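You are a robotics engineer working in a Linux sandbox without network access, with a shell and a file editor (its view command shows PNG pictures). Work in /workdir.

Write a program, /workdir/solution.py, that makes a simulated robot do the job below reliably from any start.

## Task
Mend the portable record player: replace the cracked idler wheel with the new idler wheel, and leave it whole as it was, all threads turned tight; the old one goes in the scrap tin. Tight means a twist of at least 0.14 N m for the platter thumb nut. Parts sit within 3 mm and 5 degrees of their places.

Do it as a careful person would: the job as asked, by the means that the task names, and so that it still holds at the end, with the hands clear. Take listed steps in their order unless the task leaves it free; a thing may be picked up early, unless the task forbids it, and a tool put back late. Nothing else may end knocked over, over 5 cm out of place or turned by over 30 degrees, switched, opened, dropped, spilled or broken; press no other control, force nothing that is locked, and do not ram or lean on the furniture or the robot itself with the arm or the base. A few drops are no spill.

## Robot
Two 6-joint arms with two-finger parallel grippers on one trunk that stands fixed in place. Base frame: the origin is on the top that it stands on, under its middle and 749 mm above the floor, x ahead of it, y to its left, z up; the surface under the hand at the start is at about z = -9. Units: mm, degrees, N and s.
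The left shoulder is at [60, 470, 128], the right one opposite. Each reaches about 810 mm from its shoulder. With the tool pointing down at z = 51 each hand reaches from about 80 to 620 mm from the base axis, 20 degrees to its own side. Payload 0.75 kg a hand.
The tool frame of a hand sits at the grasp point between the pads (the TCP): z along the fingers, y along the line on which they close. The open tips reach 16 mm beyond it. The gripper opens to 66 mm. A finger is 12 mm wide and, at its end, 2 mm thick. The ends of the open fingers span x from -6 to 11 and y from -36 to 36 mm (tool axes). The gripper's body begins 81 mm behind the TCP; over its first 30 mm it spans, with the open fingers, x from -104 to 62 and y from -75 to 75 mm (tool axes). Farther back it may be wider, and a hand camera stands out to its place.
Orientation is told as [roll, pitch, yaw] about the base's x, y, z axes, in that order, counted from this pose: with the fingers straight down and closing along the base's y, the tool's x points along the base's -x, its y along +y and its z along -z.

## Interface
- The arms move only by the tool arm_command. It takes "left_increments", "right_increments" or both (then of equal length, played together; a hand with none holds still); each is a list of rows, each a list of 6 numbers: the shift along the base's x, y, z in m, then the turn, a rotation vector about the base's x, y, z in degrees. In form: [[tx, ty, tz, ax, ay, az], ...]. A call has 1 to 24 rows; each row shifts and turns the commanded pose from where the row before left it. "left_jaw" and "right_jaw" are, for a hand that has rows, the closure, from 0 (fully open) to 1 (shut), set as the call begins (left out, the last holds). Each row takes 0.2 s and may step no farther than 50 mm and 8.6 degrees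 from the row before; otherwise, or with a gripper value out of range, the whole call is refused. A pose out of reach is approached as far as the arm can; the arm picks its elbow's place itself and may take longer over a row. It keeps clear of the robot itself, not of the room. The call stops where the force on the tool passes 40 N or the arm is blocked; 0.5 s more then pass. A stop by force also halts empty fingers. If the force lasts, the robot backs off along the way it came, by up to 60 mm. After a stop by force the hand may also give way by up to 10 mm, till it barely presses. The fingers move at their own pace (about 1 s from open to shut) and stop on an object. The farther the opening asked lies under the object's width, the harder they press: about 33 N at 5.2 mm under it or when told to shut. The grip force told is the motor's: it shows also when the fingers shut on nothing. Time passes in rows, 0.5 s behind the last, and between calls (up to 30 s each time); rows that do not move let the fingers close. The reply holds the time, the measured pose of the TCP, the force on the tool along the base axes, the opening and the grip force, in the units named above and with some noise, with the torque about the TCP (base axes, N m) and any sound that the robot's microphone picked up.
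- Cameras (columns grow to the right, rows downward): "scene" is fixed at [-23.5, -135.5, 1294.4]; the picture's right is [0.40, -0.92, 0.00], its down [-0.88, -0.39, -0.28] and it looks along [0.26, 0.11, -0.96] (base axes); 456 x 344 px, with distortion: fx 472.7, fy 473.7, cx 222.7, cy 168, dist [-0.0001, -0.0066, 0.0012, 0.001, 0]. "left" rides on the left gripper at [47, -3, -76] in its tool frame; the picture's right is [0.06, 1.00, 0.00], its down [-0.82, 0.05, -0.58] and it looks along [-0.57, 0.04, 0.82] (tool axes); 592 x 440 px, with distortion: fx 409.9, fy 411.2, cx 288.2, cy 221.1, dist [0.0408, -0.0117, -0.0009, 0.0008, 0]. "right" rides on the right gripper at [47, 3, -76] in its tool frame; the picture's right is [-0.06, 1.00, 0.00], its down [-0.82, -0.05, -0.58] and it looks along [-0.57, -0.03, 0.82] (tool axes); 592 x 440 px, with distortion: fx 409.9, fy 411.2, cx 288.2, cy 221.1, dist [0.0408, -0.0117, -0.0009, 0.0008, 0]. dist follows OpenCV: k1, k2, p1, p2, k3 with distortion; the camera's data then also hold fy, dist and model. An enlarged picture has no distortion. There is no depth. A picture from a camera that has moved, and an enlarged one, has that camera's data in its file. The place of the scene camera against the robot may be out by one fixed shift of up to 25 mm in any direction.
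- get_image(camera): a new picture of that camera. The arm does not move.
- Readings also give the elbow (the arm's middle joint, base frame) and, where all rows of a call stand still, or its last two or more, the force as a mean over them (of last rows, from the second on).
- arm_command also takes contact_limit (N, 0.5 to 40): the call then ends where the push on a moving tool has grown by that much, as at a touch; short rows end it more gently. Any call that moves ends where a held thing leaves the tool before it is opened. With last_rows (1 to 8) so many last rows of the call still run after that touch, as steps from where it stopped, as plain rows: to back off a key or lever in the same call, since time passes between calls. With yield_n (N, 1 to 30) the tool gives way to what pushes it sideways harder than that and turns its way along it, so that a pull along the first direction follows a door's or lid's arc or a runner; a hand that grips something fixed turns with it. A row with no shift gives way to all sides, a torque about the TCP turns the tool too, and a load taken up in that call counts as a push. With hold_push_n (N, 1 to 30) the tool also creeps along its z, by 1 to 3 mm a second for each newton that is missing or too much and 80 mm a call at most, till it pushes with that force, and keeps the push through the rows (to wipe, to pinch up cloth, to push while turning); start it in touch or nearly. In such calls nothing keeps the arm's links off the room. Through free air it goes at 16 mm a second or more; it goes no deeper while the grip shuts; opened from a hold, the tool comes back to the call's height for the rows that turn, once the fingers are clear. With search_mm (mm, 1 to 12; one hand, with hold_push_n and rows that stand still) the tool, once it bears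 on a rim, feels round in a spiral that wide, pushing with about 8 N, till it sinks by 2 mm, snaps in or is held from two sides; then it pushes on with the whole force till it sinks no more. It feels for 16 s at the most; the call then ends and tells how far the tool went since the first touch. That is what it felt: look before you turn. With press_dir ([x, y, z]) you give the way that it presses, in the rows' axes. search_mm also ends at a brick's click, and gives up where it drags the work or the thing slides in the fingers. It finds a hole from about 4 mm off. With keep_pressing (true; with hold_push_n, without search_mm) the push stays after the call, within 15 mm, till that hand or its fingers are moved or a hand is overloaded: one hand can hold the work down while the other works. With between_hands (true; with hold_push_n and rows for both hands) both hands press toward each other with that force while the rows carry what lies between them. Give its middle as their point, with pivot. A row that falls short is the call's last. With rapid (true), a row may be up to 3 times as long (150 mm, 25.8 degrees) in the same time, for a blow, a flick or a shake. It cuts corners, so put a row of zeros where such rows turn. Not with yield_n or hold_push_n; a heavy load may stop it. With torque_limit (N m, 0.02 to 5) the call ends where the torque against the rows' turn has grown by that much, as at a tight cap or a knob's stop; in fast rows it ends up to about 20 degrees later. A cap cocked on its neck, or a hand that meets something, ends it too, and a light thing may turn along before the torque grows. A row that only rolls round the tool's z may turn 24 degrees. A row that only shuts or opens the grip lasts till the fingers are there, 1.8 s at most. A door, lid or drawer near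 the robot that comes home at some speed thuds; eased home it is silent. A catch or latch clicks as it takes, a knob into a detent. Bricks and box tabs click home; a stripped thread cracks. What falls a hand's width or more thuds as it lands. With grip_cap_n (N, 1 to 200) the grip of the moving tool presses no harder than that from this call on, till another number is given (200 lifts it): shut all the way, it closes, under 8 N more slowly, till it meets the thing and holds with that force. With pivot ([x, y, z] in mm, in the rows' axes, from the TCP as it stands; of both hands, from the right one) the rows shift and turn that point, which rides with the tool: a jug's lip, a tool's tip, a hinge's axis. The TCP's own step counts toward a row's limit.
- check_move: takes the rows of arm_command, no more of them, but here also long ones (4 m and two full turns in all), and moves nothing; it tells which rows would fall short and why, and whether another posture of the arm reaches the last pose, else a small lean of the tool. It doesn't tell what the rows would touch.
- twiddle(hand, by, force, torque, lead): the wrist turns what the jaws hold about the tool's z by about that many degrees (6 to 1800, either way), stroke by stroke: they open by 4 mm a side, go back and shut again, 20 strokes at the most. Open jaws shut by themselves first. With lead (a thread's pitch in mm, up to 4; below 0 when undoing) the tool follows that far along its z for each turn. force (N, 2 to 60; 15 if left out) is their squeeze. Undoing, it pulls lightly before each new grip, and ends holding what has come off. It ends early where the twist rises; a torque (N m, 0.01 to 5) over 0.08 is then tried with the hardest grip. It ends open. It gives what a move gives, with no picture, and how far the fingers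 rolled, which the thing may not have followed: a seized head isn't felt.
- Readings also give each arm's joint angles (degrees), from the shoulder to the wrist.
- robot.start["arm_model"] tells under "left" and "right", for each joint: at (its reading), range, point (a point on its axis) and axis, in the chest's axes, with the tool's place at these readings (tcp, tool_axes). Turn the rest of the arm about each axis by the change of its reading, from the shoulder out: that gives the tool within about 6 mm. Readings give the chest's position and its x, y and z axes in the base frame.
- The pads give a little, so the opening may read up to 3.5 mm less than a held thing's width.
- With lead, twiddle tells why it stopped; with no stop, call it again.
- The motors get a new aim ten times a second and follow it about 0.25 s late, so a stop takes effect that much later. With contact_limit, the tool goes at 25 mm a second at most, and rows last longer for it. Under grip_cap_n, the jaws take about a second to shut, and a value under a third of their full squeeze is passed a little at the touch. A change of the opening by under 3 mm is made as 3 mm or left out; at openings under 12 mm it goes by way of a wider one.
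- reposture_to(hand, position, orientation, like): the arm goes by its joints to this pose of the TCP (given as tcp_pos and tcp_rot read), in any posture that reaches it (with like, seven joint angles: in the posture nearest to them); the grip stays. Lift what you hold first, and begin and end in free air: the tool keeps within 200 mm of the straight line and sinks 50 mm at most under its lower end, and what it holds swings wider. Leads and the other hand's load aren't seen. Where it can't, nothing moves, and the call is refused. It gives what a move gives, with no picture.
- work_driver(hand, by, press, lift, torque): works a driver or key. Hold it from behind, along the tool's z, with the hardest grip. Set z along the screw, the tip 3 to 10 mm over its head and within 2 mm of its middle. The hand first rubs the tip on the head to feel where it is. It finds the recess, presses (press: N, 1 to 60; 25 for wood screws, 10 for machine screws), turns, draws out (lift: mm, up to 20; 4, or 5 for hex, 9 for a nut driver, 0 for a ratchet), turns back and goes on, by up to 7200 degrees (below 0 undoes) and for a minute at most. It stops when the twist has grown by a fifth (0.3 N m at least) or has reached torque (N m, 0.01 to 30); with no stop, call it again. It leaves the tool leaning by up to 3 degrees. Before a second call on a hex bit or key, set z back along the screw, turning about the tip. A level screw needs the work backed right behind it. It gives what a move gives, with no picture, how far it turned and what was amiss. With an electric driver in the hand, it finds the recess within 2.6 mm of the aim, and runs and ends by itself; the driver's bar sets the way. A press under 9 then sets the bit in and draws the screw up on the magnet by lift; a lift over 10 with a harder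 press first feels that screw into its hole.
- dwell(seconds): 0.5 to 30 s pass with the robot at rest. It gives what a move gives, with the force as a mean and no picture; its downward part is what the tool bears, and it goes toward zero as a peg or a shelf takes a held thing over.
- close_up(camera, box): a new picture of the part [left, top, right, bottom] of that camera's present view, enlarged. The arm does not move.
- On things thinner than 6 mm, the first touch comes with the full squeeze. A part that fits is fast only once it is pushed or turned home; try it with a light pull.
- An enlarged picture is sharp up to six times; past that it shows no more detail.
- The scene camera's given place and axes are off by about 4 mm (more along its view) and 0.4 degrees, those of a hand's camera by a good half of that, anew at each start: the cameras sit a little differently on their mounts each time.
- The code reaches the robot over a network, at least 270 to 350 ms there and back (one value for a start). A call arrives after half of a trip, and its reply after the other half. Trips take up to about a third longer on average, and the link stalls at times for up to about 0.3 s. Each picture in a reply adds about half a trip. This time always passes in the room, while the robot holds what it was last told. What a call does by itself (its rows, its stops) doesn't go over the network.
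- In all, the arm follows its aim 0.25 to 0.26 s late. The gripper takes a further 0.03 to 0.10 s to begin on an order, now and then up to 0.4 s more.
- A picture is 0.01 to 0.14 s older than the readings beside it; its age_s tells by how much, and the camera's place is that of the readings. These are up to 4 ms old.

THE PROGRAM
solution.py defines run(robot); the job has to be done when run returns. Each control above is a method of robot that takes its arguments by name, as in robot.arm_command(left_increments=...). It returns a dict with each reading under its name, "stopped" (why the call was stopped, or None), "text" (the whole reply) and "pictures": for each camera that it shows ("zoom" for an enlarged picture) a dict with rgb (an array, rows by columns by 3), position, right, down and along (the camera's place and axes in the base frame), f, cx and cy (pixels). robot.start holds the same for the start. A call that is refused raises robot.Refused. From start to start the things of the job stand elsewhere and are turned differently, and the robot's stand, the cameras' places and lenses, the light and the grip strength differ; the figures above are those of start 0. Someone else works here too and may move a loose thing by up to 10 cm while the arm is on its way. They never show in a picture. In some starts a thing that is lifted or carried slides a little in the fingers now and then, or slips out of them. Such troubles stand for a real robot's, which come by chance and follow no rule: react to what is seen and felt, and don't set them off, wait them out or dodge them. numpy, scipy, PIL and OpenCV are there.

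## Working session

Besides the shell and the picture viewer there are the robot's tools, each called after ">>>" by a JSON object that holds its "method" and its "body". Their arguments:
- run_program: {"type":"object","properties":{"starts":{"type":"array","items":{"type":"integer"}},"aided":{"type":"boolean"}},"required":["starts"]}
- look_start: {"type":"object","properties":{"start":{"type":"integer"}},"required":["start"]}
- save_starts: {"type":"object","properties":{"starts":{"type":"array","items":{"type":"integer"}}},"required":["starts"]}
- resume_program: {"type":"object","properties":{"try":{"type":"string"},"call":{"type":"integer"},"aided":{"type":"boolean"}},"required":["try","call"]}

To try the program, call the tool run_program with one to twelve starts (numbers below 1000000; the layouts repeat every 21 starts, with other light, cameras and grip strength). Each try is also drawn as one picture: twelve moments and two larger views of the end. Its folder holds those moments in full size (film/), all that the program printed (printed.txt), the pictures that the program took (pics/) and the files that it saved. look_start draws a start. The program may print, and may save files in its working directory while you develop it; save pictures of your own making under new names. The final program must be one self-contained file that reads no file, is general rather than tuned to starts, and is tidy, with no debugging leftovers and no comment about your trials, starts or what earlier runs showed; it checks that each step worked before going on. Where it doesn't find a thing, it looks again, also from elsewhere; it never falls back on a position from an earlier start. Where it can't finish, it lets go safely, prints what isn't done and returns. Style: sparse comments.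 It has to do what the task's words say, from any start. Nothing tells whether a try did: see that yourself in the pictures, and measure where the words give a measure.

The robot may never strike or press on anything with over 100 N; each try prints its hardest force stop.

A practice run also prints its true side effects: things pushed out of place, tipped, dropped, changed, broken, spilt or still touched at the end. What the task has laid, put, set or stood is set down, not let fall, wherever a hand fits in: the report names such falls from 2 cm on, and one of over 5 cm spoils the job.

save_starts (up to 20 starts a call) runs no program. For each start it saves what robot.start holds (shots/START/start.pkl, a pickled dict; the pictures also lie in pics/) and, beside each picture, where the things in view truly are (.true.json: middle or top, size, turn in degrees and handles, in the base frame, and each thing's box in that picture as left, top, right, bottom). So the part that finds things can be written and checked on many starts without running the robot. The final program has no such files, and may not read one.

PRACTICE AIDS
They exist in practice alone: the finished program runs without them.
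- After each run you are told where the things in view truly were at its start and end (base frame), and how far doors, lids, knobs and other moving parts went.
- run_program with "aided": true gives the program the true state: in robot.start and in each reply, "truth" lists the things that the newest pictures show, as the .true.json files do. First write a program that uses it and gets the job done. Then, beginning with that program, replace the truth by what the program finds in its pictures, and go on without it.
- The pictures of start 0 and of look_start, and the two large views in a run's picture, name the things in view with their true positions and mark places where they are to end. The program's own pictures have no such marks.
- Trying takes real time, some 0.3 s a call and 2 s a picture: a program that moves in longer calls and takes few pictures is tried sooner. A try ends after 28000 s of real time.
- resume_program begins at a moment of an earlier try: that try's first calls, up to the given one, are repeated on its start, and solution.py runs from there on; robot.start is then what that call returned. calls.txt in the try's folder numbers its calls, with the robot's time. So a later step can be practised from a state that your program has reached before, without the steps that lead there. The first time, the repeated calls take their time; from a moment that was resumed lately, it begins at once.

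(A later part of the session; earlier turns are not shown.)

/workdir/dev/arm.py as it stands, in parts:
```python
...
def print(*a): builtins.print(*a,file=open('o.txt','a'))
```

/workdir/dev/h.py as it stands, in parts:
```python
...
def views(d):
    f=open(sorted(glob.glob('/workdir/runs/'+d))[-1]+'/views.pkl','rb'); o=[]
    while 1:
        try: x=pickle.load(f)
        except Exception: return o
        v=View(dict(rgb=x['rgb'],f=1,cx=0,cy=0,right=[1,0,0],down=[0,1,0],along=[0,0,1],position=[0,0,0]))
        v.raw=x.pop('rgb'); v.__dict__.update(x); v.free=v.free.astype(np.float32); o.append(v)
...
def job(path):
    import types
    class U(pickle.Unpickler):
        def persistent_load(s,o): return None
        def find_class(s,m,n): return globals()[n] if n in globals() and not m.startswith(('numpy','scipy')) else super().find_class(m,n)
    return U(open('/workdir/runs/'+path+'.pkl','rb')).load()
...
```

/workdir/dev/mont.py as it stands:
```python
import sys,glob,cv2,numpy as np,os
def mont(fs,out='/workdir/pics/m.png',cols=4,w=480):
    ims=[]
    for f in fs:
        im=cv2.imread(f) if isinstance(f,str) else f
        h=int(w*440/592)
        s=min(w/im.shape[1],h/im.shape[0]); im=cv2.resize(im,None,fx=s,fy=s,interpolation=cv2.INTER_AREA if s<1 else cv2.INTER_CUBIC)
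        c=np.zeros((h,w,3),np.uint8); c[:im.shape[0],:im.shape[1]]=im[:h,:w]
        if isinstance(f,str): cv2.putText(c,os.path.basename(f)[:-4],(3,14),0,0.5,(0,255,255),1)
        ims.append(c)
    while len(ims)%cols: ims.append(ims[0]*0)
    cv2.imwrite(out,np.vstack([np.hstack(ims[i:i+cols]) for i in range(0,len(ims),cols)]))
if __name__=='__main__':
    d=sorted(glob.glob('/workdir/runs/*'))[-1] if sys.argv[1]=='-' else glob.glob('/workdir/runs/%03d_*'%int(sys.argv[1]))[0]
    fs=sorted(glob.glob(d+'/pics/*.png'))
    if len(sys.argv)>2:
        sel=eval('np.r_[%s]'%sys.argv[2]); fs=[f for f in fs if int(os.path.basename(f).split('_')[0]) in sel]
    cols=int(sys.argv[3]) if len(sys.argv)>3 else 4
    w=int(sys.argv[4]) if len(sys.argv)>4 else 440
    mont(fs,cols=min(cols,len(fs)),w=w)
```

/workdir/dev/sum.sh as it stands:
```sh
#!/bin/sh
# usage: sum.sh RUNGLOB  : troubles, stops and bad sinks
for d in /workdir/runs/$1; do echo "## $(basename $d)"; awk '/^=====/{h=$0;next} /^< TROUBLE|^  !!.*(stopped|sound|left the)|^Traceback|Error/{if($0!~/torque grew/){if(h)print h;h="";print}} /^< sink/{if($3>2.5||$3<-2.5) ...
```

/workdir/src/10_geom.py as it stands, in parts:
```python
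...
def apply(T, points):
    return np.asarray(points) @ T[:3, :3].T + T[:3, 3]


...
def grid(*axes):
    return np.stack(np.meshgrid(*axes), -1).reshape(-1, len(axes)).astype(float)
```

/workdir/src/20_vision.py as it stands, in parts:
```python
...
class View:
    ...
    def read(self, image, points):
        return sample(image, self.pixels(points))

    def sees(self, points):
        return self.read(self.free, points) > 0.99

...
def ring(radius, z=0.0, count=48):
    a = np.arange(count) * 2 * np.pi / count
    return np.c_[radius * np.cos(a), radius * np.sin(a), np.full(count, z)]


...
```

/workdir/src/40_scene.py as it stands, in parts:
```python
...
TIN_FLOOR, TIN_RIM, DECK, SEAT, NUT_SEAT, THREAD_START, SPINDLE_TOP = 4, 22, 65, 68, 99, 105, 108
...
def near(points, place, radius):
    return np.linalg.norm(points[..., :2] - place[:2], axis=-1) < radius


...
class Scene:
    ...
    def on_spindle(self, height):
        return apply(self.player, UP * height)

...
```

>>> {"method": "run_program", "body": {"starts": [106,107,108,110,112,113,115,116,121,123,124,117], "aided": true}}

```text
start 106: the program ran to its end; ended at 492 s after 293 calls; force stops 0; side effects: none; picture: runs/023_start106/film.png
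truly, at the start (base frame, mm): portable record player middle [355.0, -26.0, 54.0], turned -102.0 degrees; new idler wheel middle [328.0, -267.0, 12.0], turned -87.0 degrees; turntable platter middle [370.0, 7.0, 83.0], turned -102.0 degrees; platter thumb nut middle [370.0, 7.0, 106.0], turned -102.0 degrees; phono scrap top [466.0, -297.0, 4.0], turned -86.0 degrees; record player project board middle [371.0, -23.0, 2.0], turned -86.0 degrees; scrap tin middle [466.0, -297.0, 11.0], turned -86.0 degrees; record player leaflet middle [645.0, -17.0, 123.0], turned -86.0 degrees
truly, at the end (base frame, mm): portable record player middle [355.0, -26.0, 54.0], turned -102.0 degrees; new idler wheel middle [328.0, -266.0, 12.0], turned -87.0 degrees; turntable platter middle [403.0, 208.0, 15.0], turned -82.0 degrees; platter thumb nut middle [297.0, 99.0, 72.0], turned -27.0 degrees; cracked idler wheel middle [471.0, -293.0, 8.0], turned -124.0 degrees; phono scrap top [466.0, -296.0, 4.0], turned -86.0 degrees; scrap tin middle [466.0, -296.0, 11.0], turned -86.0 degrees
Trouble: the scrap tin is no longer where it was.
Trouble: the cracked wheel is not in the tin.
Trouble: the scrap tin was not found.
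FAILED put the cracked wheel in the scrap tin

start 107: the program ran to its end; ended at 983 s after 598 calls; force stops 0; side effects: none; picture: runs/023_start107/film.png
truly, at the start (base frame, mm): portable record player middle [361.0, 131.0, 57.0], turned -101.0 degrees; new idler wheel middle [306.0, -227.0, 15.0], turned -90.0 degrees; turntable platter middle [376.0, 164.0, 86.0], turned -101.0 degrees; platter thumb nut middle [376.0, 164.0, 109.0], turned -101.0 degrees; phono scrap top [442.0, -265.0, 7.0], turned -89.0 degrees; record player project board middle [362.0, 14.0, 5.0], turned -89.0 degrees; scrap tin middle [442.0, -265.0, 14.0], turned -89.0 degrees; record player leaflet middle [653.0, 20.0, 127.0], turned -88.0 degrees
truly, at the end (base frame, mm): portable record player middle [361.0, 131.0, 57.0], turned -101.0 degrees; turntable platter middle [375.0, 164.0, 86.0], turned 94.0 degrees; platter thumb nut middle [375.0, 164.0, 109.0], turned 130.0 degrees; cracked idler wheel middle [445.0, -261.0, 11.0], turned 143.0 degrees; phono scrap top [442.0, -265.0, 7.0], turned -89.0 degrees; scrap tin middle [442.0, -265.0, 14.0], turned -89.0 degrees
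Trouble: the left hand was stopped: stopped in row 4 (left hand): the held thing left the tool; the commanded pose is now the measured one.
DONE

start 108: the program ran to its end; ended at 768 s after 444 calls; force stops 0; side effects: none; picture: runs/023_start108/film.png
truly, at the start (base frame, mm): portable record player middle [350.0, 43.0, 60.0], turned -93.0 degrees; new idler wheel middle [296.0, -293.0, 18.0], turned -90.0 degrees; turntable platter middle [361.0, 77.0, 89.0], turned -93.0 degrees; platter thumb nut middle [361.0, 77.0, 112.0], turned -93.0 degrees; phono scrap top [432.0, -329.0, 10.0], turned -88.0 degrees; record player project board middle [349.0, -52.0, 8.0], turned -88.0 degrees; scrap tin middle [432.0, -329.0, 17.0], turned -88.0 degrees; record player leaflet middle [634.0, 32.0, 130.0], turned -87.0 degrees
truly, at the end (base frame, mm): portable record player middle [350.0, 43.0, 60.0], turned -93.0 degrees; turntable platter middle [360.0, 77.0, 89.0], turned -89.0 degrees; platter thumb nut middle [360.0, 77.0, 112.0], turned 129.0 degrees; cracked idler wheel middle [437.0, -326.0, 14.0], turned -139.0 degrees; phono scrap top [432.0, -329.0, 10.0], turned -88.0 degrees; scrap tin middle [432.0, -329.0, 17.0], turned -88.0 degrees; record player project board middle [349.0, -52.0, 8.0], turned -88.0 degrees
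DONE

start 110: the program ran to its end; ended at 724 s after 421 calls; force stops 0; side effects: none; picture: runs/023_start110/film.png
truly, at the start (base frame, mm): portable record player middle [342.0, 78.0, 53.0], turned -77.0 degrees; new idler wheel middle [299.0, -257.0, 11.0], turned -92.0 degrees; turntable platter middle [342.0, 114.0, 82.0], turned -77.0 degrees; platter thumb nut middle [342.0, 114.0, 105.0], turned -77.0 degrees; phono scrap top [433.0, -299.0, 3.0], turned -91.0 degrees; record player project board middle [363.0, -18.0, 1.0], turned -91.0 degrees; scrap tin middle [433.0, -299.0, 10.0], turned -91.0 degrees; record player leaflet middle [633.0, -22.0, 123.0], turned -91.0 degrees
truly, at the end (base frame, mm): portable record player middle [342.0, 78.0, 53.0], turned -77.0 degrees; turntable platter middle [343.0, 114.0, 82.0], turned -77.0 degrees; platter thumb nut middle [342.0, 114.0, 105.0], turned 139.0 degrees; cracked idler wheel middle [440.0, -295.0, 7.0], turned -136.0 degrees; phono scrap top [434.0, -300.0, 3.0], turned -91.0 degrees; scrap tin middle [434.0, -300.0, 10.0], turned -91.0 degrees
DONE

start 112: the program ran to its end; ended at 869 s after 518 calls; force stops 0; side effects: none; picture: runs/023_start112/film.png
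truly, at the start (base frame, mm): portable record player middle [314.0, 133.0, 53.0], turned -86.0 degrees; new idler wheel middle [284.0, -247.0, 11.0], turned -91.0 degrees; turntable platter middle [320.0, 169.0, 82.0], turned -86.0 degrees; platter thumb nut middle [320.0, 169.0, 105.0], turned -86.0 degrees; phono scrap top [420.0, -286.0, 3.0], turned -89.0 degrees; record player project board middle [342.0, -7.0, 1.0], turned -89.0 degrees; record player leaflet middle [612.0, -4.0, 123.0], turned -89.0 degrees; scrap tin middle [420.0, -286.0, 10.0], turned -89.0 degrees
truly, at the end (base frame, mm): portable record player middle [313.0, 134.0, 53.0], turned -86.0 degrees; turntable platter middle [319.0, 169.0, 82.0], turned -84.0 degrees; platter thumb nut middle [319.0, 169.0, 105.0], turned 137.0 degrees; cracked idler wheel middle [422.0, -284.0, 7.0], turned 124.0 degrees; phono scrap top [420.0, -286.0, 3.0], turned -89.0 degrees; scrap tin middle [420.0, -286.0, 10.0], turned -89.0 degrees
DONE

start 113: the program ran to its end; ended at 843 s after 491 calls; force stops 2, the hardest at 40 N; side effects: none; picture: runs/023_start113/film.png
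truly, at the start (base frame, mm): portable record player middle [354.0, -10.0, 58.0], turned -112.0 degrees; new idler wheel middle [291.0, -245.0, 16.0], turned -94.0 degrees; turntable platter middle [374.0, 20.0, 87.0], turned -112.0 degrees; platter thumb nut middle [374.0, 20.0, 110.0], turned -112.0 degrees; phono scrap top [283.0, -340.0, 8.0], turned -91.0 degrees; record player project board middle [362.0, -8.0, 6.0], turned -93.0 degrees; scrap tin middle [283.0, -340.0, 15.0], turned -91.0 degrees; record player leaflet middle [642.0, -51.0, 127.0], turned -94.0 degrees
truly, at the end (base frame, mm): portable record player middle [353.0, -7.0, 58.0], turned -111.0 degrees; turntable platter middle [373.0, 22.0, 87.0], turned -65.0 degrees; platter thumb nut middle [373.0, 23.0, 110.0], turned 8.0 degrees; cracked idler wheel middle [287.0, -339.0, 12.0], turned -144.0 degrees; phono scrap top [283.0, -340.0, 8.0], turned -91.0 degrees; scrap tin middle [283.0, -340.0, 15.0], turned -91.0 degrees
Trouble: the left hand was stopped: stopped in row 1 (left hand): the force on the tool passed its limit at 40 N (the readings are from after the stop); the commanded pose is now the measured one.
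DONE

start 115: the program ran to its end; ended at 790 s after 467 calls; force stops 0; side effects: none; picture: runs/023_start115/film.png
truly, at the start (base frame, mm): portable record player middle [356.0, -40.0, 58.0], turned -81.0 degrees; new idler wheel middle [314.0, -231.0, 16.0], turned -89.0 degrees; turntable platter middle [358.0, -4.0, 87.0], turned -81.0 degrees; platter thumb nut middle [358.0, -4.0, 110.0], turned -81.0 degrees; phono scrap top [451.0, -266.0, 8.0], turned -88.0 degrees; scrap tin middle [451.0, -266.0, 15.0], turned -88.0 degrees; record player project board middle [365.0, 11.0, 6.0], turned -88.0 degrees
truly, at the end (base frame, mm): portable record player middle [356.0, -40.0, 58.0], turned -81.0 degrees; turntable platter middle [358.0, -5.0, 87.0], turned -82.0 degrees; platter thumb nut middle [358.0, -5.0, 110.0], turned 48.0 degrees; cracked idler wheel middle [453.0, -262.0, 12.0], turned -85.0 degrees; phono scrap top [451.0, -266.0, 8.0], turned -88.0 degrees; scrap tin middle [451.0, -266.0, 15.0], turned -88.0 degrees
DONE

start 116: the program ran to its end; ended at 794 s after 453 calls; force stops 0; side effects: none; picture: runs/023_start116/film.png
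truly, at the start (base frame, mm): portable record player middle [338.0, 71.0, 60.0], turned -66.0 degrees; new idler wheel middle [311.0, -300.0, 18.0], turned -85.0 degrees; turntable platter middle [331.0, 106.0, 89.0], turned -66.0 degrees; platter thumb nut middle [331.0, 106.0, 112.0], turned -66.0 degrees; phono scrap top [281.0, -196.0, 10.0], turned 34.0 degrees; scrap tin middle [281.0, -196.0, 17.0], turned 34.0 degrees; record player project board middle [345.0, -55.0, 8.0], turned -84.0 degrees; record player leaflet middle [620.0, 38.0, 130.0], turned -85.0 degrees
truly, at the end (base frame, mm): portable record player middle [338.0, 71.0, 60.0], turned -66.0 degrees; turntable platter middle [331.0, 106.0, 89.0], turned -144.0 degrees; platter thumb nut middle [331.0, 106.0, 112.0], turned 168.0 degrees; scrap tin middle [278.0, -197.0, 17.0], turned 34.0 degrees; record player project board middle [345.0, -55.0, 8.0], turned -84.0 degrees
Trouble: the left hand was stopped: stopped in row 7 (left hand): the held thing left the tool; the commanded pose is now the measured one.
DONE

start 121: the program ran to its end; ended at 609 s after 340 calls; force stops 0; side effects: none; picture: runs/023_start121/film.png
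truly, at the start (base frame, mm): portable record player middle [324.0, 41.0, 58.0], turned -96.0 degrees; new idler wheel middle [244.0, -170.0, 16.0], turned -96.0 degrees; turntable platter middle [335.0, 75.0, 86.0], turned -96.0 degrees; platter thumb nut middle [335.0, 75.0, 109.0], turned -96.0 degrees; phono scrap top [145.0, -178.0, 8.0], turned 99.0 degrees; scrap tin middle [145.0, -178.0, 15.0], turned 99.0 degrees; record player project board middle [322.0, 65.0, 6.0], turned -94.0 degrees; record player leaflet middle [607.0, 6.0, 127.0], turned -93.0 degrees
truly, at the end (base frame, mm): portable record player middle [323.0, 41.0, 58.0], turned -96.0 degrees; new idler wheel middle [244.0, -170.0, 16.0], turned -96.0 degrees; turntable platter middle [377.0, 274.0, 19.0], turned -69.0 degrees; platter thumb nut middle [251.0, 159.0, 76.0], turned -28.0 degrees; cracked idler wheel middle [144.0, -192.0, 12.0], turned -119.0 degrees; phono scrap top [146.0, -181.0, 8.0], turned 100.0 degrees; scrap tin middle [146.0, -181.0, 15.0], turned 100.0 degrees; record player project board middle [322.0, 65.0, 6.0], turned -94.0 degrees
Trouble: the scrap tin was not found.
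Trouble: the cracked wheel is not in the tin.
Trouble: the scrap tin was not found.
FAILED put the cracked wheel in the scrap tin

start 123: the program ran to its end; ended at 745 s after 456 calls; force stops 0; side effects: none; picture: runs/023_start123/film.png
truly, at the start (base frame, mm): portable record player middle [371.0, 82.0, 58.0], turned -82.0 degrees; new idler wheel middle [315.0, -181.0, 16.0], turned -89.0 degrees; turntable platter middle [374.0, 118.0, 87.0], turned -82.0 degrees; platter thumb nut middle [374.0, 118.0, 110.0], turned -82.0 degrees; phono scrap top [397.0, -216.0, 8.0], turned -92.0 degrees; record player project board middle [367.0, 61.0, 6.0], turned -88.0 degrees; scrap tin middle [397.0, -216.0, 15.0], turned -92.0 degrees; record player leaflet middle [646.0, 4.0, 128.0], turned -88.0 degrees
truly, at the end (base frame, mm): portable record player middle [371.0, 82.0, 58.0], turned -82.0 degrees; turntable platter middle [375.0, 118.0, 87.0], turned -83.0 degrees; platter thumb nut middle [374.0, 118.0, 110.0], turned 144.0 degrees; cracked idler wheel middle [402.0, -212.0, 12.0], turned -126.0 degrees; phono scrap top [397.0, -216.0, 8.0], turned -92.0 degrees; scrap tin middle [397.0, -216.0, 15.0], turned -92.0 degrees; record player project board middle [367.0, 61.0, 6.0], turned -88.0 degrees
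DONE

start 124: the program ran to its end; ended at 688 s after 397 calls; force stops 0; side effects: none; picture: runs/023_start124/film.png
truly, at the start (base frame, mm): portable record player middle [361.0, -56.0, 55.0], turned -86.0 degrees; new idler wheel middle [284.0, -254.0, 13.0], turned -92.0 degrees; turntable platter middle [367.0, -21.0, 83.0], turned -86.0 degrees; platter thumb nut middle [367.0, -21.0, 106.0], turned -86.0 degrees; phono scrap top [419.0, -295.0, 5.0], turned -90.0 degrees; scrap tin middle [419.0, -295.0, 12.0], turned -90.0 degrees
truly, at the end (base frame, mm): portable record player middle [361.0, -56.0, 55.0], turned -86.0 degrees; new idler wheel middle [319.0, 8.0, 73.0], turned -119.0 degrees; turntable platter middle [357.0, 111.0, 62.0], turned -86.0 degrees; platter thumb nut middle [282.0, -108.0, 73.0], turned 23.0 degrees; cracked idler wheel middle [423.0, -294.0, 9.0], turned -120.0 degrees; phono scrap top [419.0, -295.0, 5.0], turned -90.0 degrees; scrap tin middle [419.0, -295.0, 12.0], turned -90.0 degrees
Trouble: the left hand was stopped: stopped in row 7 (left hand): the held thing left the tool; the commanded pose is now the measured one.
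Trouble: the platter was not found.
Trouble: the platter was not found.
FAILED put the platter back

start 117: the program ran to its end; ended at 818 s after 506 calls; force stops 0; side effects: none; picture: runs/023_start117/film.png
truly, at the start (base frame, mm): portable record player middle [359.0, 123.0, 61.0], turned -73.0 degrees; new idler wheel middle [299.0, -232.0, 19.0], turned -90.0 degrees; turntable platter middle [356.0, 159.0, 90.0], turned -73.0 degrees; platter thumb nut middle [356.0, 159.0, 113.0], turned -73.0 degrees; phono scrap top [434.0, -269.0, 11.0], turned -89.0 degrees; record player project board middle [354.0, 9.0, 9.0], turned -89.0 degrees; scrap tin middle [434.0, -269.0, 18.0], turned -89.0 degrees; record player leaflet middle [648.0, -46.0, 130.0], turned -90.0 degrees
truly, at the end (base frame, mm): portable record player middle [359.0, 123.0, 61.0], turned -73.0 degrees; turntable platter middle [356.0, 159.0, 90.0], turned -73.0 degrees; platter thumb nut middle [356.0, 159.0, 113.0], turned 148.0 degrees; cracked idler wheel middle [439.0, -267.0, 15.0], turned 163.0 degrees; phono scrap top [435.0, -270.0, 11.0], turned -89.0 degrees; scrap tin middle [435.0, -270.0, 18.0], turned -89.0 degrees
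DONE
```

```bash
cd /workdir; sh dev/sum.sh '023_*'; for s in 107 116 124; do echo "#### $s"; grep -m1 -B8 -A32 'left the tool' runs/023_start$s/o.txt | cut -c1-200; done
```

```text
## 023_start106
 1 ===== put the cracked wheel in the scrap tin
 1 < sink 2.6
 1 < TROUBLE locate_tin the scrap tin was not found
## 023_start107
 1 ===== take the thumb nut off
 1   !! 73 stopped in row 4 (left hand): the held thing left the tool; the commanded pose is now the measured one
 1 < TROUBLE unscrew the left hand was stopped: stopped in row 4 (left hand): the held thing left the tool; the commanded pose is now the measured one
 1 ===== fit the new wheel
 1 < sink 10.1
 1 < sink 9.8
 1 < sink 9.0
 1 < sink 10.2
## 023_start108
## 023_start110
 1 ===== put the cracked wheel in the scrap tin
 1 < sink 5.2
## 023_start112
 1 ===== put the platter back
 1 < sink 23.1
 1 < sink 28.9
## 023_start113
 1 ===== screw the thumb nut on tight
 1   !! 381 stops so far: 1, the hardest at 40 N / stopped in row 3 (left hand): the force on the tool passed its limit at 40 N (the readings are from after the stop); the c
 1   !! 385 stops so far: 2, the hardest at 40 N / stopped in row 1 (left hand): the force on the tool passed its limit at 40 N (the readings are from after the stop); the c
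 1 < TROUBLE start_nut the left hand was stopped: stopped in row 1 (left hand): the force on the tool passed its limit at 40 N (the readings are from after the stop); the co
## 023_start115
 1 ===== put the cracked wheel in the scrap tin
 1 < sink 3.3
## 023_start116
 1 ===== take the thumb nut off
 1   !! 73 stopped in row 7 (left hand): the held thing left the tool; the commanded pose is now the measured one
 1 < TROUBLE unscrew the left hand was stopped: stopped in row 7 (left hand): the held thing left the tool; the commanded pose is now the measured one
## 023_start117
## 023_start121
 1 ===== put the cracked wheel in the scrap tin
 2 < TROUBLE locate_tin the scrap tin was not found
## 023_start123
 1 ===== put the cracked wheel in the scrap tin
 1 < sink 2.8
## 023_start124
 1 ===== put the platter back
 1   !! 283 stopped in row 7 (left hand): the held thing left the tool; the commanded pose is now the measured one
 1 < TROUBLE locate the platter was not found
 1 < TROUBLE prepare the platter was not found
 1 < TROUBLE locate the platter was not found
 1 < TROUBLE prepare the platter was not found
#### 107
65 l 1 114.5 [374.  163.8 118.8]  qe [ 0.1  -0.03 -0.56 -0.06  0.24  0.01] [-3.1, 3.5, 2.0] 0.01 41.1 0.1
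66 l 1 115.7 [374.  163.8 118.7]  qe [ 0.14  0.04 -0.68 -0.06  0.29  0.05] [-4.3, 4.1, 0.9] 0.04 41.1 0.0
67 l 1 116.8 [374.1 163.8 117.2]  qe [ 0.19 -0.11 -0.77 -0.07  0.33  0.1 ] [-5.9, 7.4, -0.2] -0.02 41.1 0.1
68 l 1 117.9 [374.1 163.8 117.2]  qe [ 0.23 -0.05 -0.87 -0.07  0.36  0.14] [-6.3, 7.1, -0.7] -0.02 41.1 0.0
69 l 1 119.0 [374.  163.8 116.1]  qe [ 0.27 -0.15 -0.93 -0.08  0.32  0.18] [-9.7, 10.1, -3.6] -0.02 41.1 0.0
70 l 1 120.1 [373.5 164.1 116.1]  qe [-0.01 -1.21 -0.33 -0.01 -0.07 -0.  ] [1.0, -1.4, 0.1] 0.03 41.1 0.0
71 l 4 122.1 [373.5 164.2 116.1]  qe [-0.04 -1.27 -0.25  0.09 -0.21 -0.06] [-3.6, 4.5, 0.3] -0.01 35.9 10.1
72 l 8 124.7 [374.  163.9 116.1]  qe [ 0.03 -1.25 -0.27 -0.03  0.06 -0.56] [5.0, -5.5, 1.0] -0.02 35.9 10.3
  !! 73 stopped in row 4 (left hand): the held thing left the tool; the commanded pose is now the measured one
74 l 4 128.2 [372.6 165.1 128.5] err [-1.5  2.  -4.8] [-0.   0.3  0.1] qe [ 0.01 -1.28 -0.22 -0.05 -0.1   0.03] [5.5, -4.4, 1.2] 0.01 34.1 0.0
< TROUBLE unscrew the left hand was stopped: stopped in row 4 (left hand): the held thing left the tool; the commanded pose is now the measured one
> recover
75 look left
76 l 1 130.0 [372.6 165.1 128.5]  qe [-0.04 -1.2  -0.38  0.04  0.12  0.  ] [3.6, -4.9, 1.1] 0.06 34.1 0.0
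77 l 4 131.8 [371.1 166.3 154.6] err [-1.5  1.2 -3.9] [0.4 0.3 0. ] qe [-0.08 -2.35 -1.29  0.06  0.51 -0.05] [-0.3, 0.0, -7.6] -0.02 34.1 0.0
> locate thumb nut
78 l 4 133.9 [371.4 166.5 155.3]  qe [-0.01 -2.25 -1.3   0.03  0.57  0.01] [1.4, -0.8, -6.0] -0.02 66.0 0.0
80 l 28 141.3 [360.7 175.5 168.8] err [-1.1  0.4 -1. ] [ 0.4  0.1 -0.2] qe [-0.03 -2.25 -0.01  0.05  0.19  0.27] [10.6, -10.6, 2.1] 0.0 66.0 0.0
81 look left
     fit NUT [373.9 163.1 101.8] d [-0.2  0.   0. ] tilt 0.0 share 0.87
  located thumb nut [373.9 163.1  99. ] tilt 0.0 true [376.0, 164.0, 109.0] 0
> unscrew
82 l 2 143.2 [373.2 164.7 150.1] err [-0.7  1.6 -1.7] [ 0.   0.1 -0.1] qe [-0.06 -0.04 -1.29  0.14  0.05 -0.01] [-10.1, 9.9, -3.3] 0.0 66.0 0.1
83 l 4 145.3 [374.7 163.8 149.4]  qe [-0.02 -0.24 -1.12  0.15  0.29  0.02] [-7.8, 7.0, -1.8] 0.01 41.1 0.0
84 look left
     fit NUT [374.  163.3 101.8] d [0.1 0.2 0. ] tilt 0.0 share 0.80
85 l 2 147.3 [376.8 161.4 148.5]  qe [ 0.02 -0.06 -0.13  0.1   0.02  0.02] [1.8, -3.0, 6.2] 0.02 41.1 0.1
86 l 2 148.6 [375.4 163.  140.7]  qe [ 0.09 -0.29 -0.    0.1  -0.07  0.14] [3.6, -3.2, 5.2] -0.04 41.1 0.1
87 l 2 149.9 [374.7 163.5 136.4]  qe [ 0.14 -0.22 -0.06  0.11  0.02  0.05] [3.4, -2.3, 6.3] 0.0 41.1 0.0
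88 l 2 151.1 [373.7 163.3 132.9]  qe [ 0.09 -0.13 -0.02  0.12 -0.13  0.07] [3.3, -1.9, 5.7] 0.05 41.1 0.1
89 l 2 152.5 [373.4 163.5 129.6]  qe [ 0.06  0.02  0.    0.13 -0.29  0.02] [3.4, -1.8, 6.1] -0.02 41.1 0.1
90 l 2 153.8 [373.9 163.3 124.6]  qe [ 0.05  0.04 -0.13  0.14 -0.08 -0.04] [2.9, -1.7, 6.7] 0.01 41.1 0.1
91 l 1 154.8 [373.8 163.5 122.5]  qe [ 0.05  0.02 -0.12  0.14 -0.17 -0.05] [3.0, -1.9, 5.4] 0.03 41.1 0.1
92 l 1 155.9 [373.8 163.4 119.9]  qe [ 0.04 -0.16 -0.15  0.13 -0.15 -0.06] [-2.4, 1.0, 2.8] 0.02 41.1 0.1
93 l 1 157.2 [373.8 163.4 119.6]  qe [ 0.   -1.35 -0.19 -0.01 -0.08  0.01] [3.9, -4.5, 1.1] 0.02 41.1 0.1
94 l 4 159.0 [373.8 163.4 119.6]  qe [ 0.   -1.35 -0.19 -0.01 -0.08  0.01] [5.3, -4.7, 0.9] 0.03 34.1 0.2
95 l 8 161.7 [374.1 163.5 119.5]  qe [ 0.03 -1.3  -0.28  0.04  0.14 -0.19] [2.9, -2.0, -0.3] -0.01 34.1 0.0
96 l 2 163.0 [373.7 163.9 131.6] err [-0.3  0.6 -1.6] [ 0.1  0.2 -0.1] qe [ 0.22 -2.38 -0.82 -0.25  0.34  0.42] [-1.9, 1.9, -8.3] 0.0 34.1 0.0
97 l 1 164.1 [373.7 163.9 131.8]  qe [ 0.24 -2.16 -0.53 -0.25 -0.18  0.44] [2.0, -1.0, -3.6] 0.03 34.1 0.1
98 l 1 165.2 [374.6 163.2 131.9]  qe [ 0.29 -1.92 -0.28 -0.27 -0.3   0.49] [3.1, -3.1, -1.3] 0.04 34.1 0.0
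99 l 1 166.3 [375.7 161.7 131.9]  qe [ 0.27 -1.9   0.27 -0.24 -0.43  0.45] [7.8, -6.6, 0.5] 0.0 34.1 0.1
#### 116
65 l 1 116.8 [333.5 109.4 123.6]  qe [ 0.08 -0.32  0.01 -0.05 -0.42  0.03] [-0.1, 1.2, 4.4] -0.02 40.9 0.1
66 l 1 117.9 [333.3 109.3 122.8]  qe [ 0.05 -0.32 -0.14 -0.05 -0.36 -0.  ] [-2.6, 4.1, 1.7] -0.02 40.9 0.0
67 l 1 119.1 [333.3 109.3 122.8]  qe [ 0.03 -0.22 -0.3  -0.05 -0.31 -0.03] [-3.3, 5.9, 1.1] 0.0 40.9 0.0
68 l 1 120.2 [333.3 109.3 121.6]  qe [-0.   -0.31 -0.4  -0.04 -0.32 -0.06] [-6.3, 8.6, -0.8] 0.01 40.9 0.0
69 l 1 121.3 [333.2 109.  120.4]  qe [-0.06 -0.36 -0.55 -0.05 -0.21 -0.11] [-9.4, 10.8, -2.2] 0.02 40.9 0.1
70 l 1 122.5 [333.2 108.9 120.4]  qe [-0.12 -0.3  -0.64 -0.05 -0.18 -0.17] [-7.7, 9.7, -1.2] 0.02 40.9 0.1
71 l 1 123.6 [333.3 109.  120.5]  qe [ 0.02 -1.28 -0.24  0.   -0.02  0.02] [3.5, -3.9, -0.1] 0.0 40.9 0.0
72 l 4 125.6 [333.2 108.9 120.5]  qe [-0.   -1.28 -0.24  0.   -0.02 -0.  ] [2.9, -4.0, 0.4] 0.01 36.0 12.0
  !! 73 stopped in row 7 (left hand): the held thing left the tool; the commanded pose is now the measured one
74 l 8 129.4 [333.5 109.1 120.9]  qe [-0.01 -1.3  -0.23  0.   -0.01 -0.01] [1.3, -2.5, -0.9] 0.03 32.2 0.2
< TROUBLE unscrew the left hand was stopped: stopped in row 7 (left hand): the held thing left the tool; the commanded pose is now the measured one
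> recover
75 look left
76 l 1 131.0 [333.5 109.2 120.9]  qe [ 0.04 -1.26 -0.25 -0.11  0.05  0.08] [5.5, -7.2, 2.6] -0.02 32.2 0.1
77 l 4 132.7 [333.6 110.1 149.7] err [ 0.1  0.9 -1.2] [0.3 0.1 0.2] qe [ 0.06 -2.42 -0.72  0.02  0.18 -0.14] [0.0, 0.9, -7.7] -0.01 32.2 0.3
> locate thumb nut
78 l 4 134.7 [333.4 109.7 151.2]  qe [ 0.04 -2.36 -0.53 -0.03  0.   -0.16] [0.6, -1.5, -5.0] 0.02 66.1 0.1
79 l 23 140.3 [323.8 122.8 172. ] err [-0.7  1.4 -1.6] [0.3 0.3 0.3] qe [-0.08 -2.29 -0.15  0.09  0.15  0.06] [8.1, -10.7, 0.8] -0.03 66.1 0.1
80 look left
     fit NUT [334.4 109.2 105.6] d [0.3 0.3 0. ] tilt 0.0 share 0.83
  located thumb nut [334.4 109.2  99. ] tilt 0.0 true [331.0, 106.0, 112.0] 0
> unscrew
81 l 2 142.2 [333.1 111.1 154.6] err [-1.2  1.8 -1. ] [ 0.4  0.  -0.1] qe [ 0.1  -0.07 -1.12  0.01 -0.36 -0.28] [-7.8, 12.1, -2.9] -0.01 66.1 0.1
82 l 4 144.3 [334.5 109.2 154.2]  qe [ 0.09 -0.21 -0.97  0.    0.13  0.03] [-3.7, 4.9, -0.6] 0.0 40.9 0.1
83 look left
     fit NUT [334.2 109.2 105.6] d [-0.2 -0.   0. ] tilt 0.0 share 0.75
84 l 3 146.3 [336.7 106.1 150.6]  qe [ 0.11 -0.38  0.19 -0.01 -0.17  0.21] [1.7, -2.5, 5.0] 0.03 40.9 0.2
85 l 2 147.6 [334.7 108.7 141.9]  qe [ 0.12 -0.78  0.08 -0.01 -0.16  0.27] [4.2, -5.1, 3.9] 0.0 40.9 0.0
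86 l 2 148.9 [334.6 109.1 137.8]  qe [ 0.15 -0.73  0.09 -0.02 -0.11  0.24] [3.7, -4.0, 4.6] 0.0 40.9 0.0
87 l 2 150.1 [334.2 109.1 134.6]  qe [ 0.14 -0.61  0.16 -0.03 -0.2   0.26] [2.2, -1.0, 3.6] -0.05 40.9 0.1
88 l 2 151.5 [334.3 109.3 132.4]  qe [ 0.16 -0.45  0.36 -0.04 -0.46  0.31] [2.6, -1.9, 4.4] 0.0 40.9 0.0
89 l 2 152.8 [334.4 108.7 128.3]  qe [ 0.14 -0.55  0.51 -0.04 -0.51  0.21] [3.6, -2.2, 4.9] -0.01 40.9 0.0
90 l 1 153.9 [334.4 109.1 125.5]  qe [ 0.16 -0.6   0.42 -0.05 -0.38  0.25] [3.1, -2.7, 4.9] -0.06 40.9 0.0
91 l 1 154.9 [334.4 108.9 125.2]  qe [-0.01 -1.27 -0.33 -0.    0.17  0.  ] [1.0, -2.5, -1.0] 0.0 40.9 0.1
92 l 4 156.8 [334.4 108.9 125.2]  qe [-0.   -1.27 -0.32 -0.    0.16  0.1 ] [1.1, -1.9, 0.7] 0.01 33.9 0.1
93 l 8 159.4 [334.5 109.4 125.3]  qe [ 0.01 -1.27 -0.3   0.05  0.04 -0.44] [-1.5, 2.1, -1.8] 0.0 33.9 0.0
94 l 4 161.4 [334.  108.7 125.3]  qe [-0.01 -1.27 -0.31 -0.13  0.14 -0.12] [-0.6, -1.3, -0.3] 0.05 24.8 33.4
> turn_nut 150.0
95 l 21 166.6 [334.  108.7 125.8]  qe [-0.04 -1.19 -0.34 -0.07  0.18  0.48] [-2.6, 2.3, -0.1] 0.0 24.8 32.6
96 l 3 168.0 [334.  108.7 125.8]  qe [ 0.04 -3.34 -0.61 -0.09 -0.05 -0.24] [5.5, -8.0, -7.6] 0.03 24.8 32.8
< turn_nut False
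#### 124
278 l 1 456.7 [355.1 179.9  35.9]  qe [ 0.1  -0.22  0.16 -0.28 -0.32  0.55] [1.1, -1.7, 5.7] -0.06 52.8 0.0
279 l 4 458.7 [354.9 179.6  35.6]  qe [ 0.04 -0.23  0.06 -0.24 -0.11  0.08] [0.9, -2.7, 8.4] 0.07 36.0 33.0
> see_hold 0.2 0.5
280 look left
     fit PLATTER [356.1 178.7  -1. ] d [-0.   0.1  0.4] tilt 0.1 share 0.89
< hold platter [ 9.5  0.4 35.1] [-16.7  -0.4] lean 15 true tilt 0
281 l 8 461.6 [353.5 181.8  82.1] err [-1.7  2.4  0.4] [ 0.2 -0.   0.2] qe [ 0.01 -2.17 -1.16  0.23  0.22 -0.28] [1.4, 0.9, -11.5] 0.03 36.0 33.7
282 l 3 463.1 [353.1 183.8 157.8] err [-0.3  2.   0.6] [ 0.   0.3 -0.3] qe [ 0.35 -2.4  -0.73 -0.2  -0.04  0.54] [1.1, -1.0, -9.8] -0.01 36.0 32.8
  !! 283 stopped in row 7 (left hand): the held thing left the tool; the commanded pose is now the measured one
284 l 8 466.8 [359.9  32.6 158.2] err [-5.7 54.7 -0.8] [0.4 0.1 3.4] qe [ 0.03 -1.72 -0.25 -0.01 -0.1   0.03] [6.3, -7.4, 2.4] 0.0 0.0 24.9
> recover
285 look left
286 l 1 468.3 [359.9  32.6 158.2]  qe [-0.03 -1.65 -0.37 -0.04  0.09 -0.02] [5.8, -8.4, 2.3] -0.05 0.0 25.1
287 l 4 469.9 [359.9  32.6 158.2]  qe [-0.03 -1.65 -0.37 -0.04  0.09 -0.02] [6.5, -8.0, 2.7] -0.03 0.0 25.4
288 l 4 473.0 [359.9  32.4 158.2]  qe [-0.04 -1.67 -0.34 -0.04  0.08 -0.02] [2.2, -1.9, 0.6] 0.02 13.0 0.1
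289 l 4 474.6 [359.1  34.7 186.8] err [-0.7  2.3 -1.3] [ 0.3 -0.   0. ] qe [-0.04 -2.21 -1.43  0.17  0.51 -0.08] [0.4, -0.8, -7.0] 0.0 13.0 0.2
> locate thumb nut
290 l 15 478.5 [374.  422.6 198.5] err [-1.  -0.4  0.5] [-0.2 -0.1 -0.3] qe [-0.18 -1.52 -0.84  0.06  0.34  0.09] [1.1, -0.7, -7.0] 0.04 13.0 0.0
292 r 12 482.8 [ 272.4 -124.5  132.7] err [-0.2 -2.4 -0.8] [-0.3  0.  -0. ] qe [ 0.26 -0.08 -1.04 -0.06  0.23 -0.2 ] [-5.7, -10.7, -3.2] -0.04 65.8 0.0
293 look right
     fit NUT [ 280.2 -109.5   65.5] d [0. 0. 0.] tilt 0.0 share 0.85
  located thumb nut [ 280.2 -109.5   65.9] tilt 0.0 true [282.0, -108.0, 73.0] 0
> prepare platter [366.3 -23.1  67.6]
> locate platter left
294 r 13 487.4 [ 373.8 -422.6  196.8] err [-1.2  0.4 -1.2] [0.  0.1 0. ] qe [-0.25 -0.15 -0.99  0.12  0.4   0.2 ] [-10.6, -1.3, -6.0] -0.02 65.8 0.1
296 l 4 490.8 [373.7 423.  198.5]  qe [ 0.08 -1.09 -0.19 -0.03 -0.2  -0.02] [1.5, 0.8, 0.2] -0.05 65.8 0.1
297 l 13 494.3 [333.3  74.4 197.7] err [ 0.6  2.1 -1.8] [0.3 0.3 0.1] qe [ 0.4  -0.23 -1.04 -0.27  0.23 -0.17] [-9.5, 13.4, -7.1] 0.04 65.8 0.0
298 look left
     fit PLATTER [357.1  26.5  63.4] d [-2.7 -6.  -1.1] tilt 0.0 share 0.06
     fit PLATTER [356.7  26.8  62.3] d [-3.2 -5.7 -2.3] tilt 3.4 share 0.06
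     fit PLATTER [ 554.3 -119.7    5.3] d [-1.7  0.3  5.7] tilt 0.1 share 0.09
     fit PLATTER [ 554.4 -120.7    3.7] d [-1.6 -0.7  4.1] tilt 2.8 share 0.13
     fit PLATTER [364.5  89.3   9.3] d [-5.5 -0.7  9.7] tilt 0.0 share 0.11
     fit PLATTER [366.5  88.8   5.5] d [-3.5 -1.2  5.9] tilt 3.8 share 0.12
     fit PLATTER [401.7  89.6   0.6] d [ 1.7 -0.4  1.1] tilt 0.0 share 0.10
     fit PLATTER [395.5  90.7   9.8] d [-4.5  0.7 10.2] tilt 1.3 share 0.13
     fit PLATTER [ 536.2 -106.1    2.3] d [-1.8  1.9  2.7] tilt 0.1 share 0.09
     fit PLATTER [ 536.3 -106.2    1.8] d [-1.7  1.8  2.2] tilt 5.9 share 0.10
299 l 4 496.9 [300.5 123.6 270.9] err [ 1.7  1.9 -0.2] [ 0.1  0.2 -0. ] qe [ 0.55 -2.24  0.19 -0.29  0.07  0.62] [10.4, -12.9, 7.4] -0.04 65.8 0.1
300 look left
     fit PLATTER [359.6  25.8  57.1] d [-0.3 -6.8 -7.4] tilt 0.0 share 0.04
```

View /workdir/runs/023_start124/film.png

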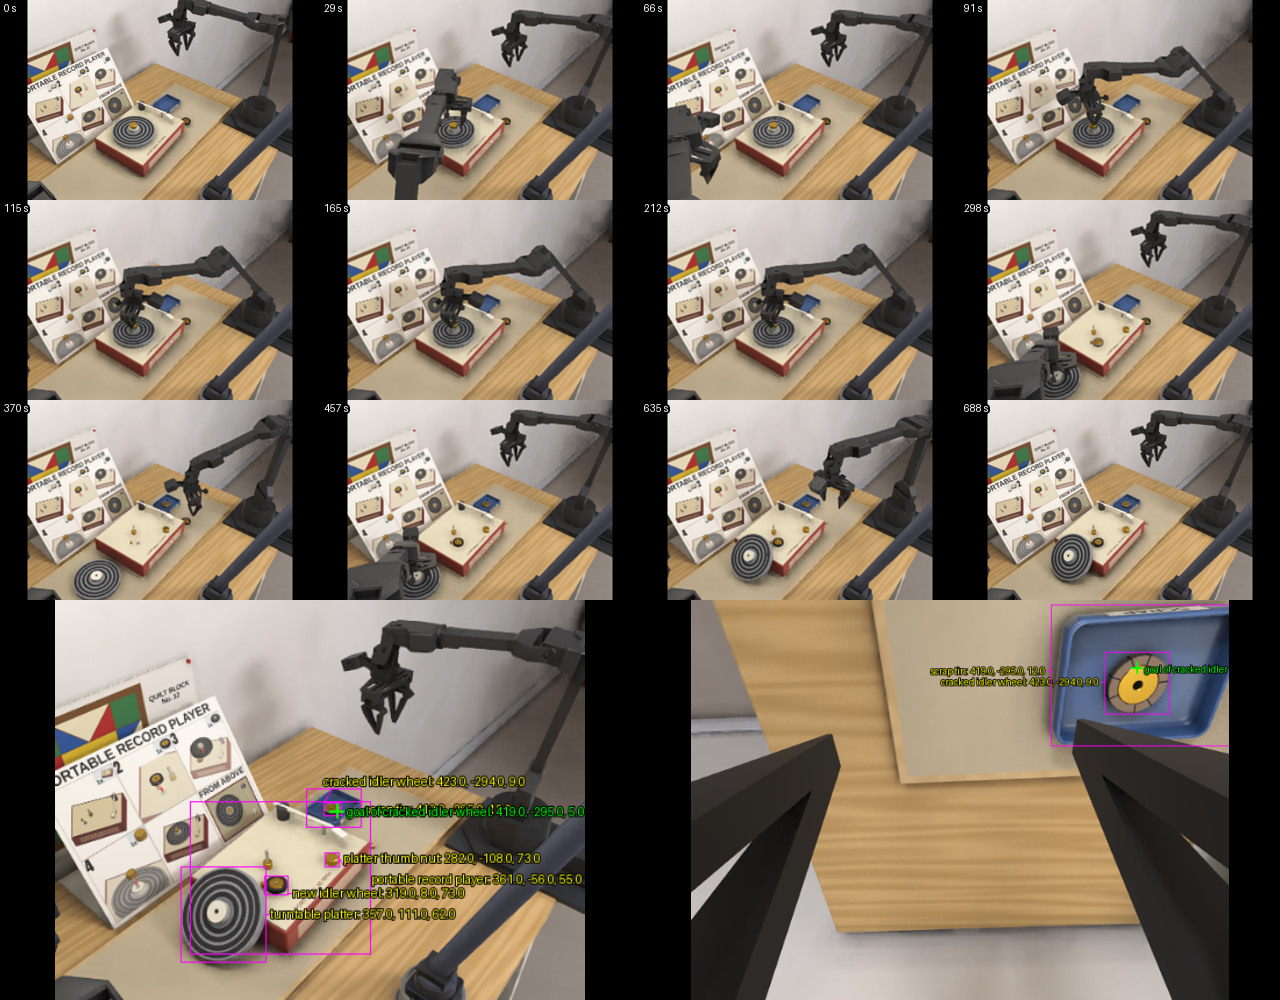

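```bash
cd /workdir && python3 - <<'E'
exec(open('/workdir/dev/h.py').read())
ims=[]
for d in sorted(glob.glob('runs/02[13]_*')):
    d=d[5:]
    if not os.path.exists('runs/%s/k3.pkl'%d): continue
    w=job(d+'/k3'); vs=views(d); sc=w.scene
    R=[]
    for v in vs[12:]:
        P=apply(sc.tin, grid(range(-45, 46, 3), range(-33, 34, 3), [TIN_FLOOR])); s=v.sees(P)
        if s.mean()<0.4 or v.side!='right': continue
        c=v.read(v.rgb,P[s]); m=np.median(c,0)
        g=v.rgb[::4,::4].reshape(-1,3); top=g[g[:,1]>np.percentile(g[:,1],80)]
        R.append((m[2]/m[0],v.n,m,np.median(top,0),v))
    R.sort(key=lambda r:r[0]); r=R[len(R)//2]
    print(d,len(R),'b/r %.2f %.2f %.2f'%(R[len(R)//4][0],r[0],R[-1][0]),r[2].round(),r[3].round(),'rel %.2f'%(r[0]/(r[3][2]/r[3][0])))
    if d[-3:] in('106','121'):
        for r in R[::max(1,len(R)//3)][:3]: ims.append(r[4].raw[:,:,::-1].copy())
mont(ims,cols=3,w=420)
E
```

```text
021_start1 28 b/r 1.33 1.38 1.73 [ 86. 101. 118.] [198. 181. 145.] rel 1.89
021_start10 13 b/r 0.86 1.40 1.84 [ 93. 114. 130.] [193. 183. 148.] rel 1.83
021_start16 29 b/r 1.27 1.29 1.63 [ 88. 104. 114.] [212. 181. 132.] rel 2.07
021_start18 39 b/r 1.18 1.21 1.54 [ 94. 102. 113.] [204. 177. 140.] rel 1.76
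021_start19 23 b/r 1.33 1.40 1.74 [ 89. 106. 124.] [207. 182. 143.] rel 2.02
021_start2 38 b/r 1.38 1.41 1.86 [ 79.  93. 111.] [212. 195. 160.] rel 1.86
021_start3 33 b/r 1.38 1.39 1.61 [ 78.  91. 109.] [217. 191. 158.] rel 1.91
021_start4 7 b/r 1.36 1.58 1.67 [ 77.  97. 122.] [193. 180. 139.] rel 2.19
021_start6 25 b/r 1.36 1.42 1.74 [ 77.  93. 109.] [214. 191. 154.] rel 1.98
021_start7 36 b/r 1.27 1.30 1.58 [ 78.  88. 101.] [205. 188. 150.] rel 1.78
021_start8 34 b/r 1.28 1.29 1.61 [ 94. 109. 121.] [197. 181. 147.] rel 1.73
023_start106 20 b/r 1.14 1.20 1.54 [ 97. 105. 116.] [216. 184. 145.] rel 1.77
023_start107 5 b/r 1.60 1.64 2.13 [ 73.  92. 120.] [196. 189. 172.] rel 1.87
023_start108 6 b/r 1.55 1.64 1.65 [ 82. 102. 134.] [195. 180. 149.] rel 2.15
023_start110 8 b/r 1.46 1.57 1.68 [ 76.  94. 119.] [211. 195. 169.] rel 1.96
023_start112 7 b/r 1.31 1.48 1.72 [100. 116. 148.] [211. 190. 154.] rel 2.03
023_start113 7 b/r 1.08 1.52 1.67 [ 98. 116. 149.] [193. 178. 150.] rel 1.95
023_start115 6 b/r 1.26 1.60 1.70 [ 95. 118. 153.] [200. 186. 153.] rel 2.10
023_start116 6 b/r 1.34 1.40 1.55 [ 98. 112. 137.] [200. 178. 138.] rel 2.03
023_start117 7 b/r 1.38 1.45 1.67 [ 93. 109. 134.] [194. 180. 148.] rel 1.89
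023_start121 28 b/r 1.22 1.29 1.46 [ 88.  99. 114.] [221. 202. 159.] rel 1.80
023_start123 7 b/r 1.33 1.50 1.74 [ 90. 108. 136.] [200. 185. 151.] rel 2.00
023_start124 8 b/r 1.33 1.49 1.67 [ 71.  89. 107.] [221. 212. 186.] rel 1.78
```

View /workdir/pics/m.png

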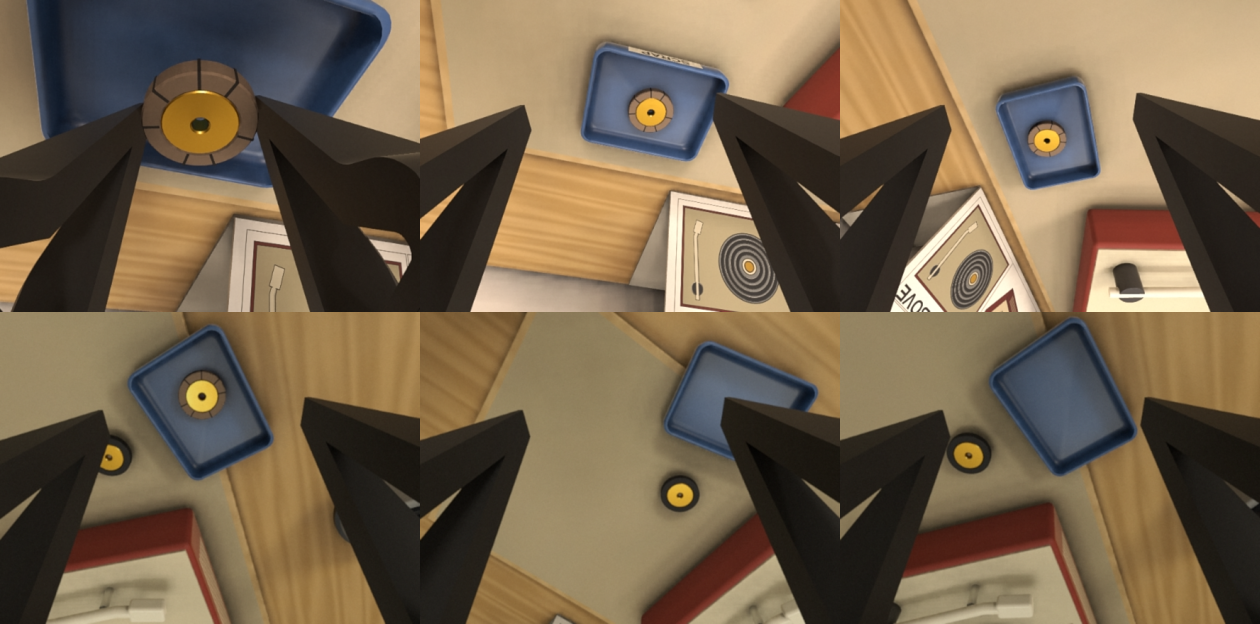

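```bash
cd /workdir && python3 - <<'E'
exec(open('/workdir/dev/h.py').read())
for d in sorted(glob.glob('runs/02[13]_*')):
    d=d[5:]
    if not os.path.exists('runs/%s/k3.pkl'%d): continue
    w=job(d+'/k3'); vs=views(d); sc=w.scene
    D={}
    for side in ('left','right'):
        P=sc.on_spindle(0)+ring(92,DECK)
        D[side]=np.median(np.vstack([v.read(v.rgb,P[v.sees(P)]) for v in vs[:11] if v.side==side]),0)
    R=[];B=[]
    for v in vs[12:]:
        P=apply(sc.tin, grid(range(-45, 46, 3), range(-33, 34, 3), [TIN_FLOOR])); P=P[~near(P,sc.tin[:3,3],30)]; s=v.sees(P)
        if s.mean()<0.4 or v.side!='right': continue
        c=v.read(v.rgb,P[s]); R.append(np.percentile(c[:,2]/c[:,0],25))
    k=D['right'][2]/D['right'][0]
    print(d,'deck',D['left']/D['left'][1],D['right']/D['right'][1],'tin low %.2f rel %.2f'%(np.percentile(R,20),np.percentile(R,20)/k))
E
```

```text
021_start1 deck [1.08 1.   0.86] [1.02 1.   0.89] tin low 1.40 rel 1.60
021_start10 deck [1.02 1.   0.89] [0.97 1.   0.96] tin low 0.80 rel 0.80
021_start16 deck [1.06 1.   0.83] [1.   1.   0.88] tin low 1.37 rel 1.55
021_start18 deck [1.08 1.   0.83] [1.06 1.   0.93] tin low 1.25 rel 1.42
021_start19 deck [1.04 1.   0.84] [1.   1.   0.91] tin low 1.44 rel 1.57
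021_start2 deck [1.02 1.   0.86] [1.13 1.   0.86] tin low 1.41 rel 1.85
021_start3 deck [1.02 1.   0.95] [1.08 1.   0.87] tin low 1.44 rel 1.78
021_start4 deck [1.07 1.   0.85] [1.02 1.   0.87] tin low 1.45 rel 1.69
021_start6 deck [1.04 1.   0.84] [1.07 1.   0.89] tin low 1.41 rel 1.70
021_start7 deck [1.08 1.   0.87] [1.03 1.   0.85] tin low 1.37 rel 1.67
021_start8 deck [0.97 1.   0.96] [0.99 1.   0.92] tin low 1.40 rel 1.51
023_start106 deck [1.09 1.   0.83] [1.1  1.   0.84] tin low 1.24 rel 1.61
023_start107 deck [0.99 1.   0.87] [1.04 1.   1.  ] tin low 1.50 rel 1.57
023_start108 deck [1.09 1.   0.83] [1.04 1.   0.88] tin low 1.49 rel 1.77
023_start110 deck [1.03 1.   0.9 ] [1.   1.   0.95] tin low 1.37 rel 1.44
023_start112 deck [1.05 1.   0.83] [1.11 1.   0.86] tin low 1.36 rel 1.74
023_start113 deck [1.09 1.   0.9 ] [1.   1.   0.93] tin low 0.87 rel 0.93
023_start115 deck [1.01 1.   0.88] [1.05 1.   0.9 ] tin low 1.30 rel 1.51
023_start116 deck [1.16 1.   0.81] [1.11 1.   0.84] tin low 1.33 rel 1.75
023_start117 deck [1.06 1.   0.89] [1.02 1.   0.87] tin low 0.89 rel 1.04
023_start121 deck [1.11 1.   0.78] [1.02 1.   0.84] tin low 1.21 rel 1.48
023_start123 deck [1.13 1.   0.85] [1.04 1.   0.92] tin low 1.36 rel 1.54
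023_start124 deck [1.03 1.   0.9 ] [1.01 1.   0.94] tin low 1.42 rel 1.53
```

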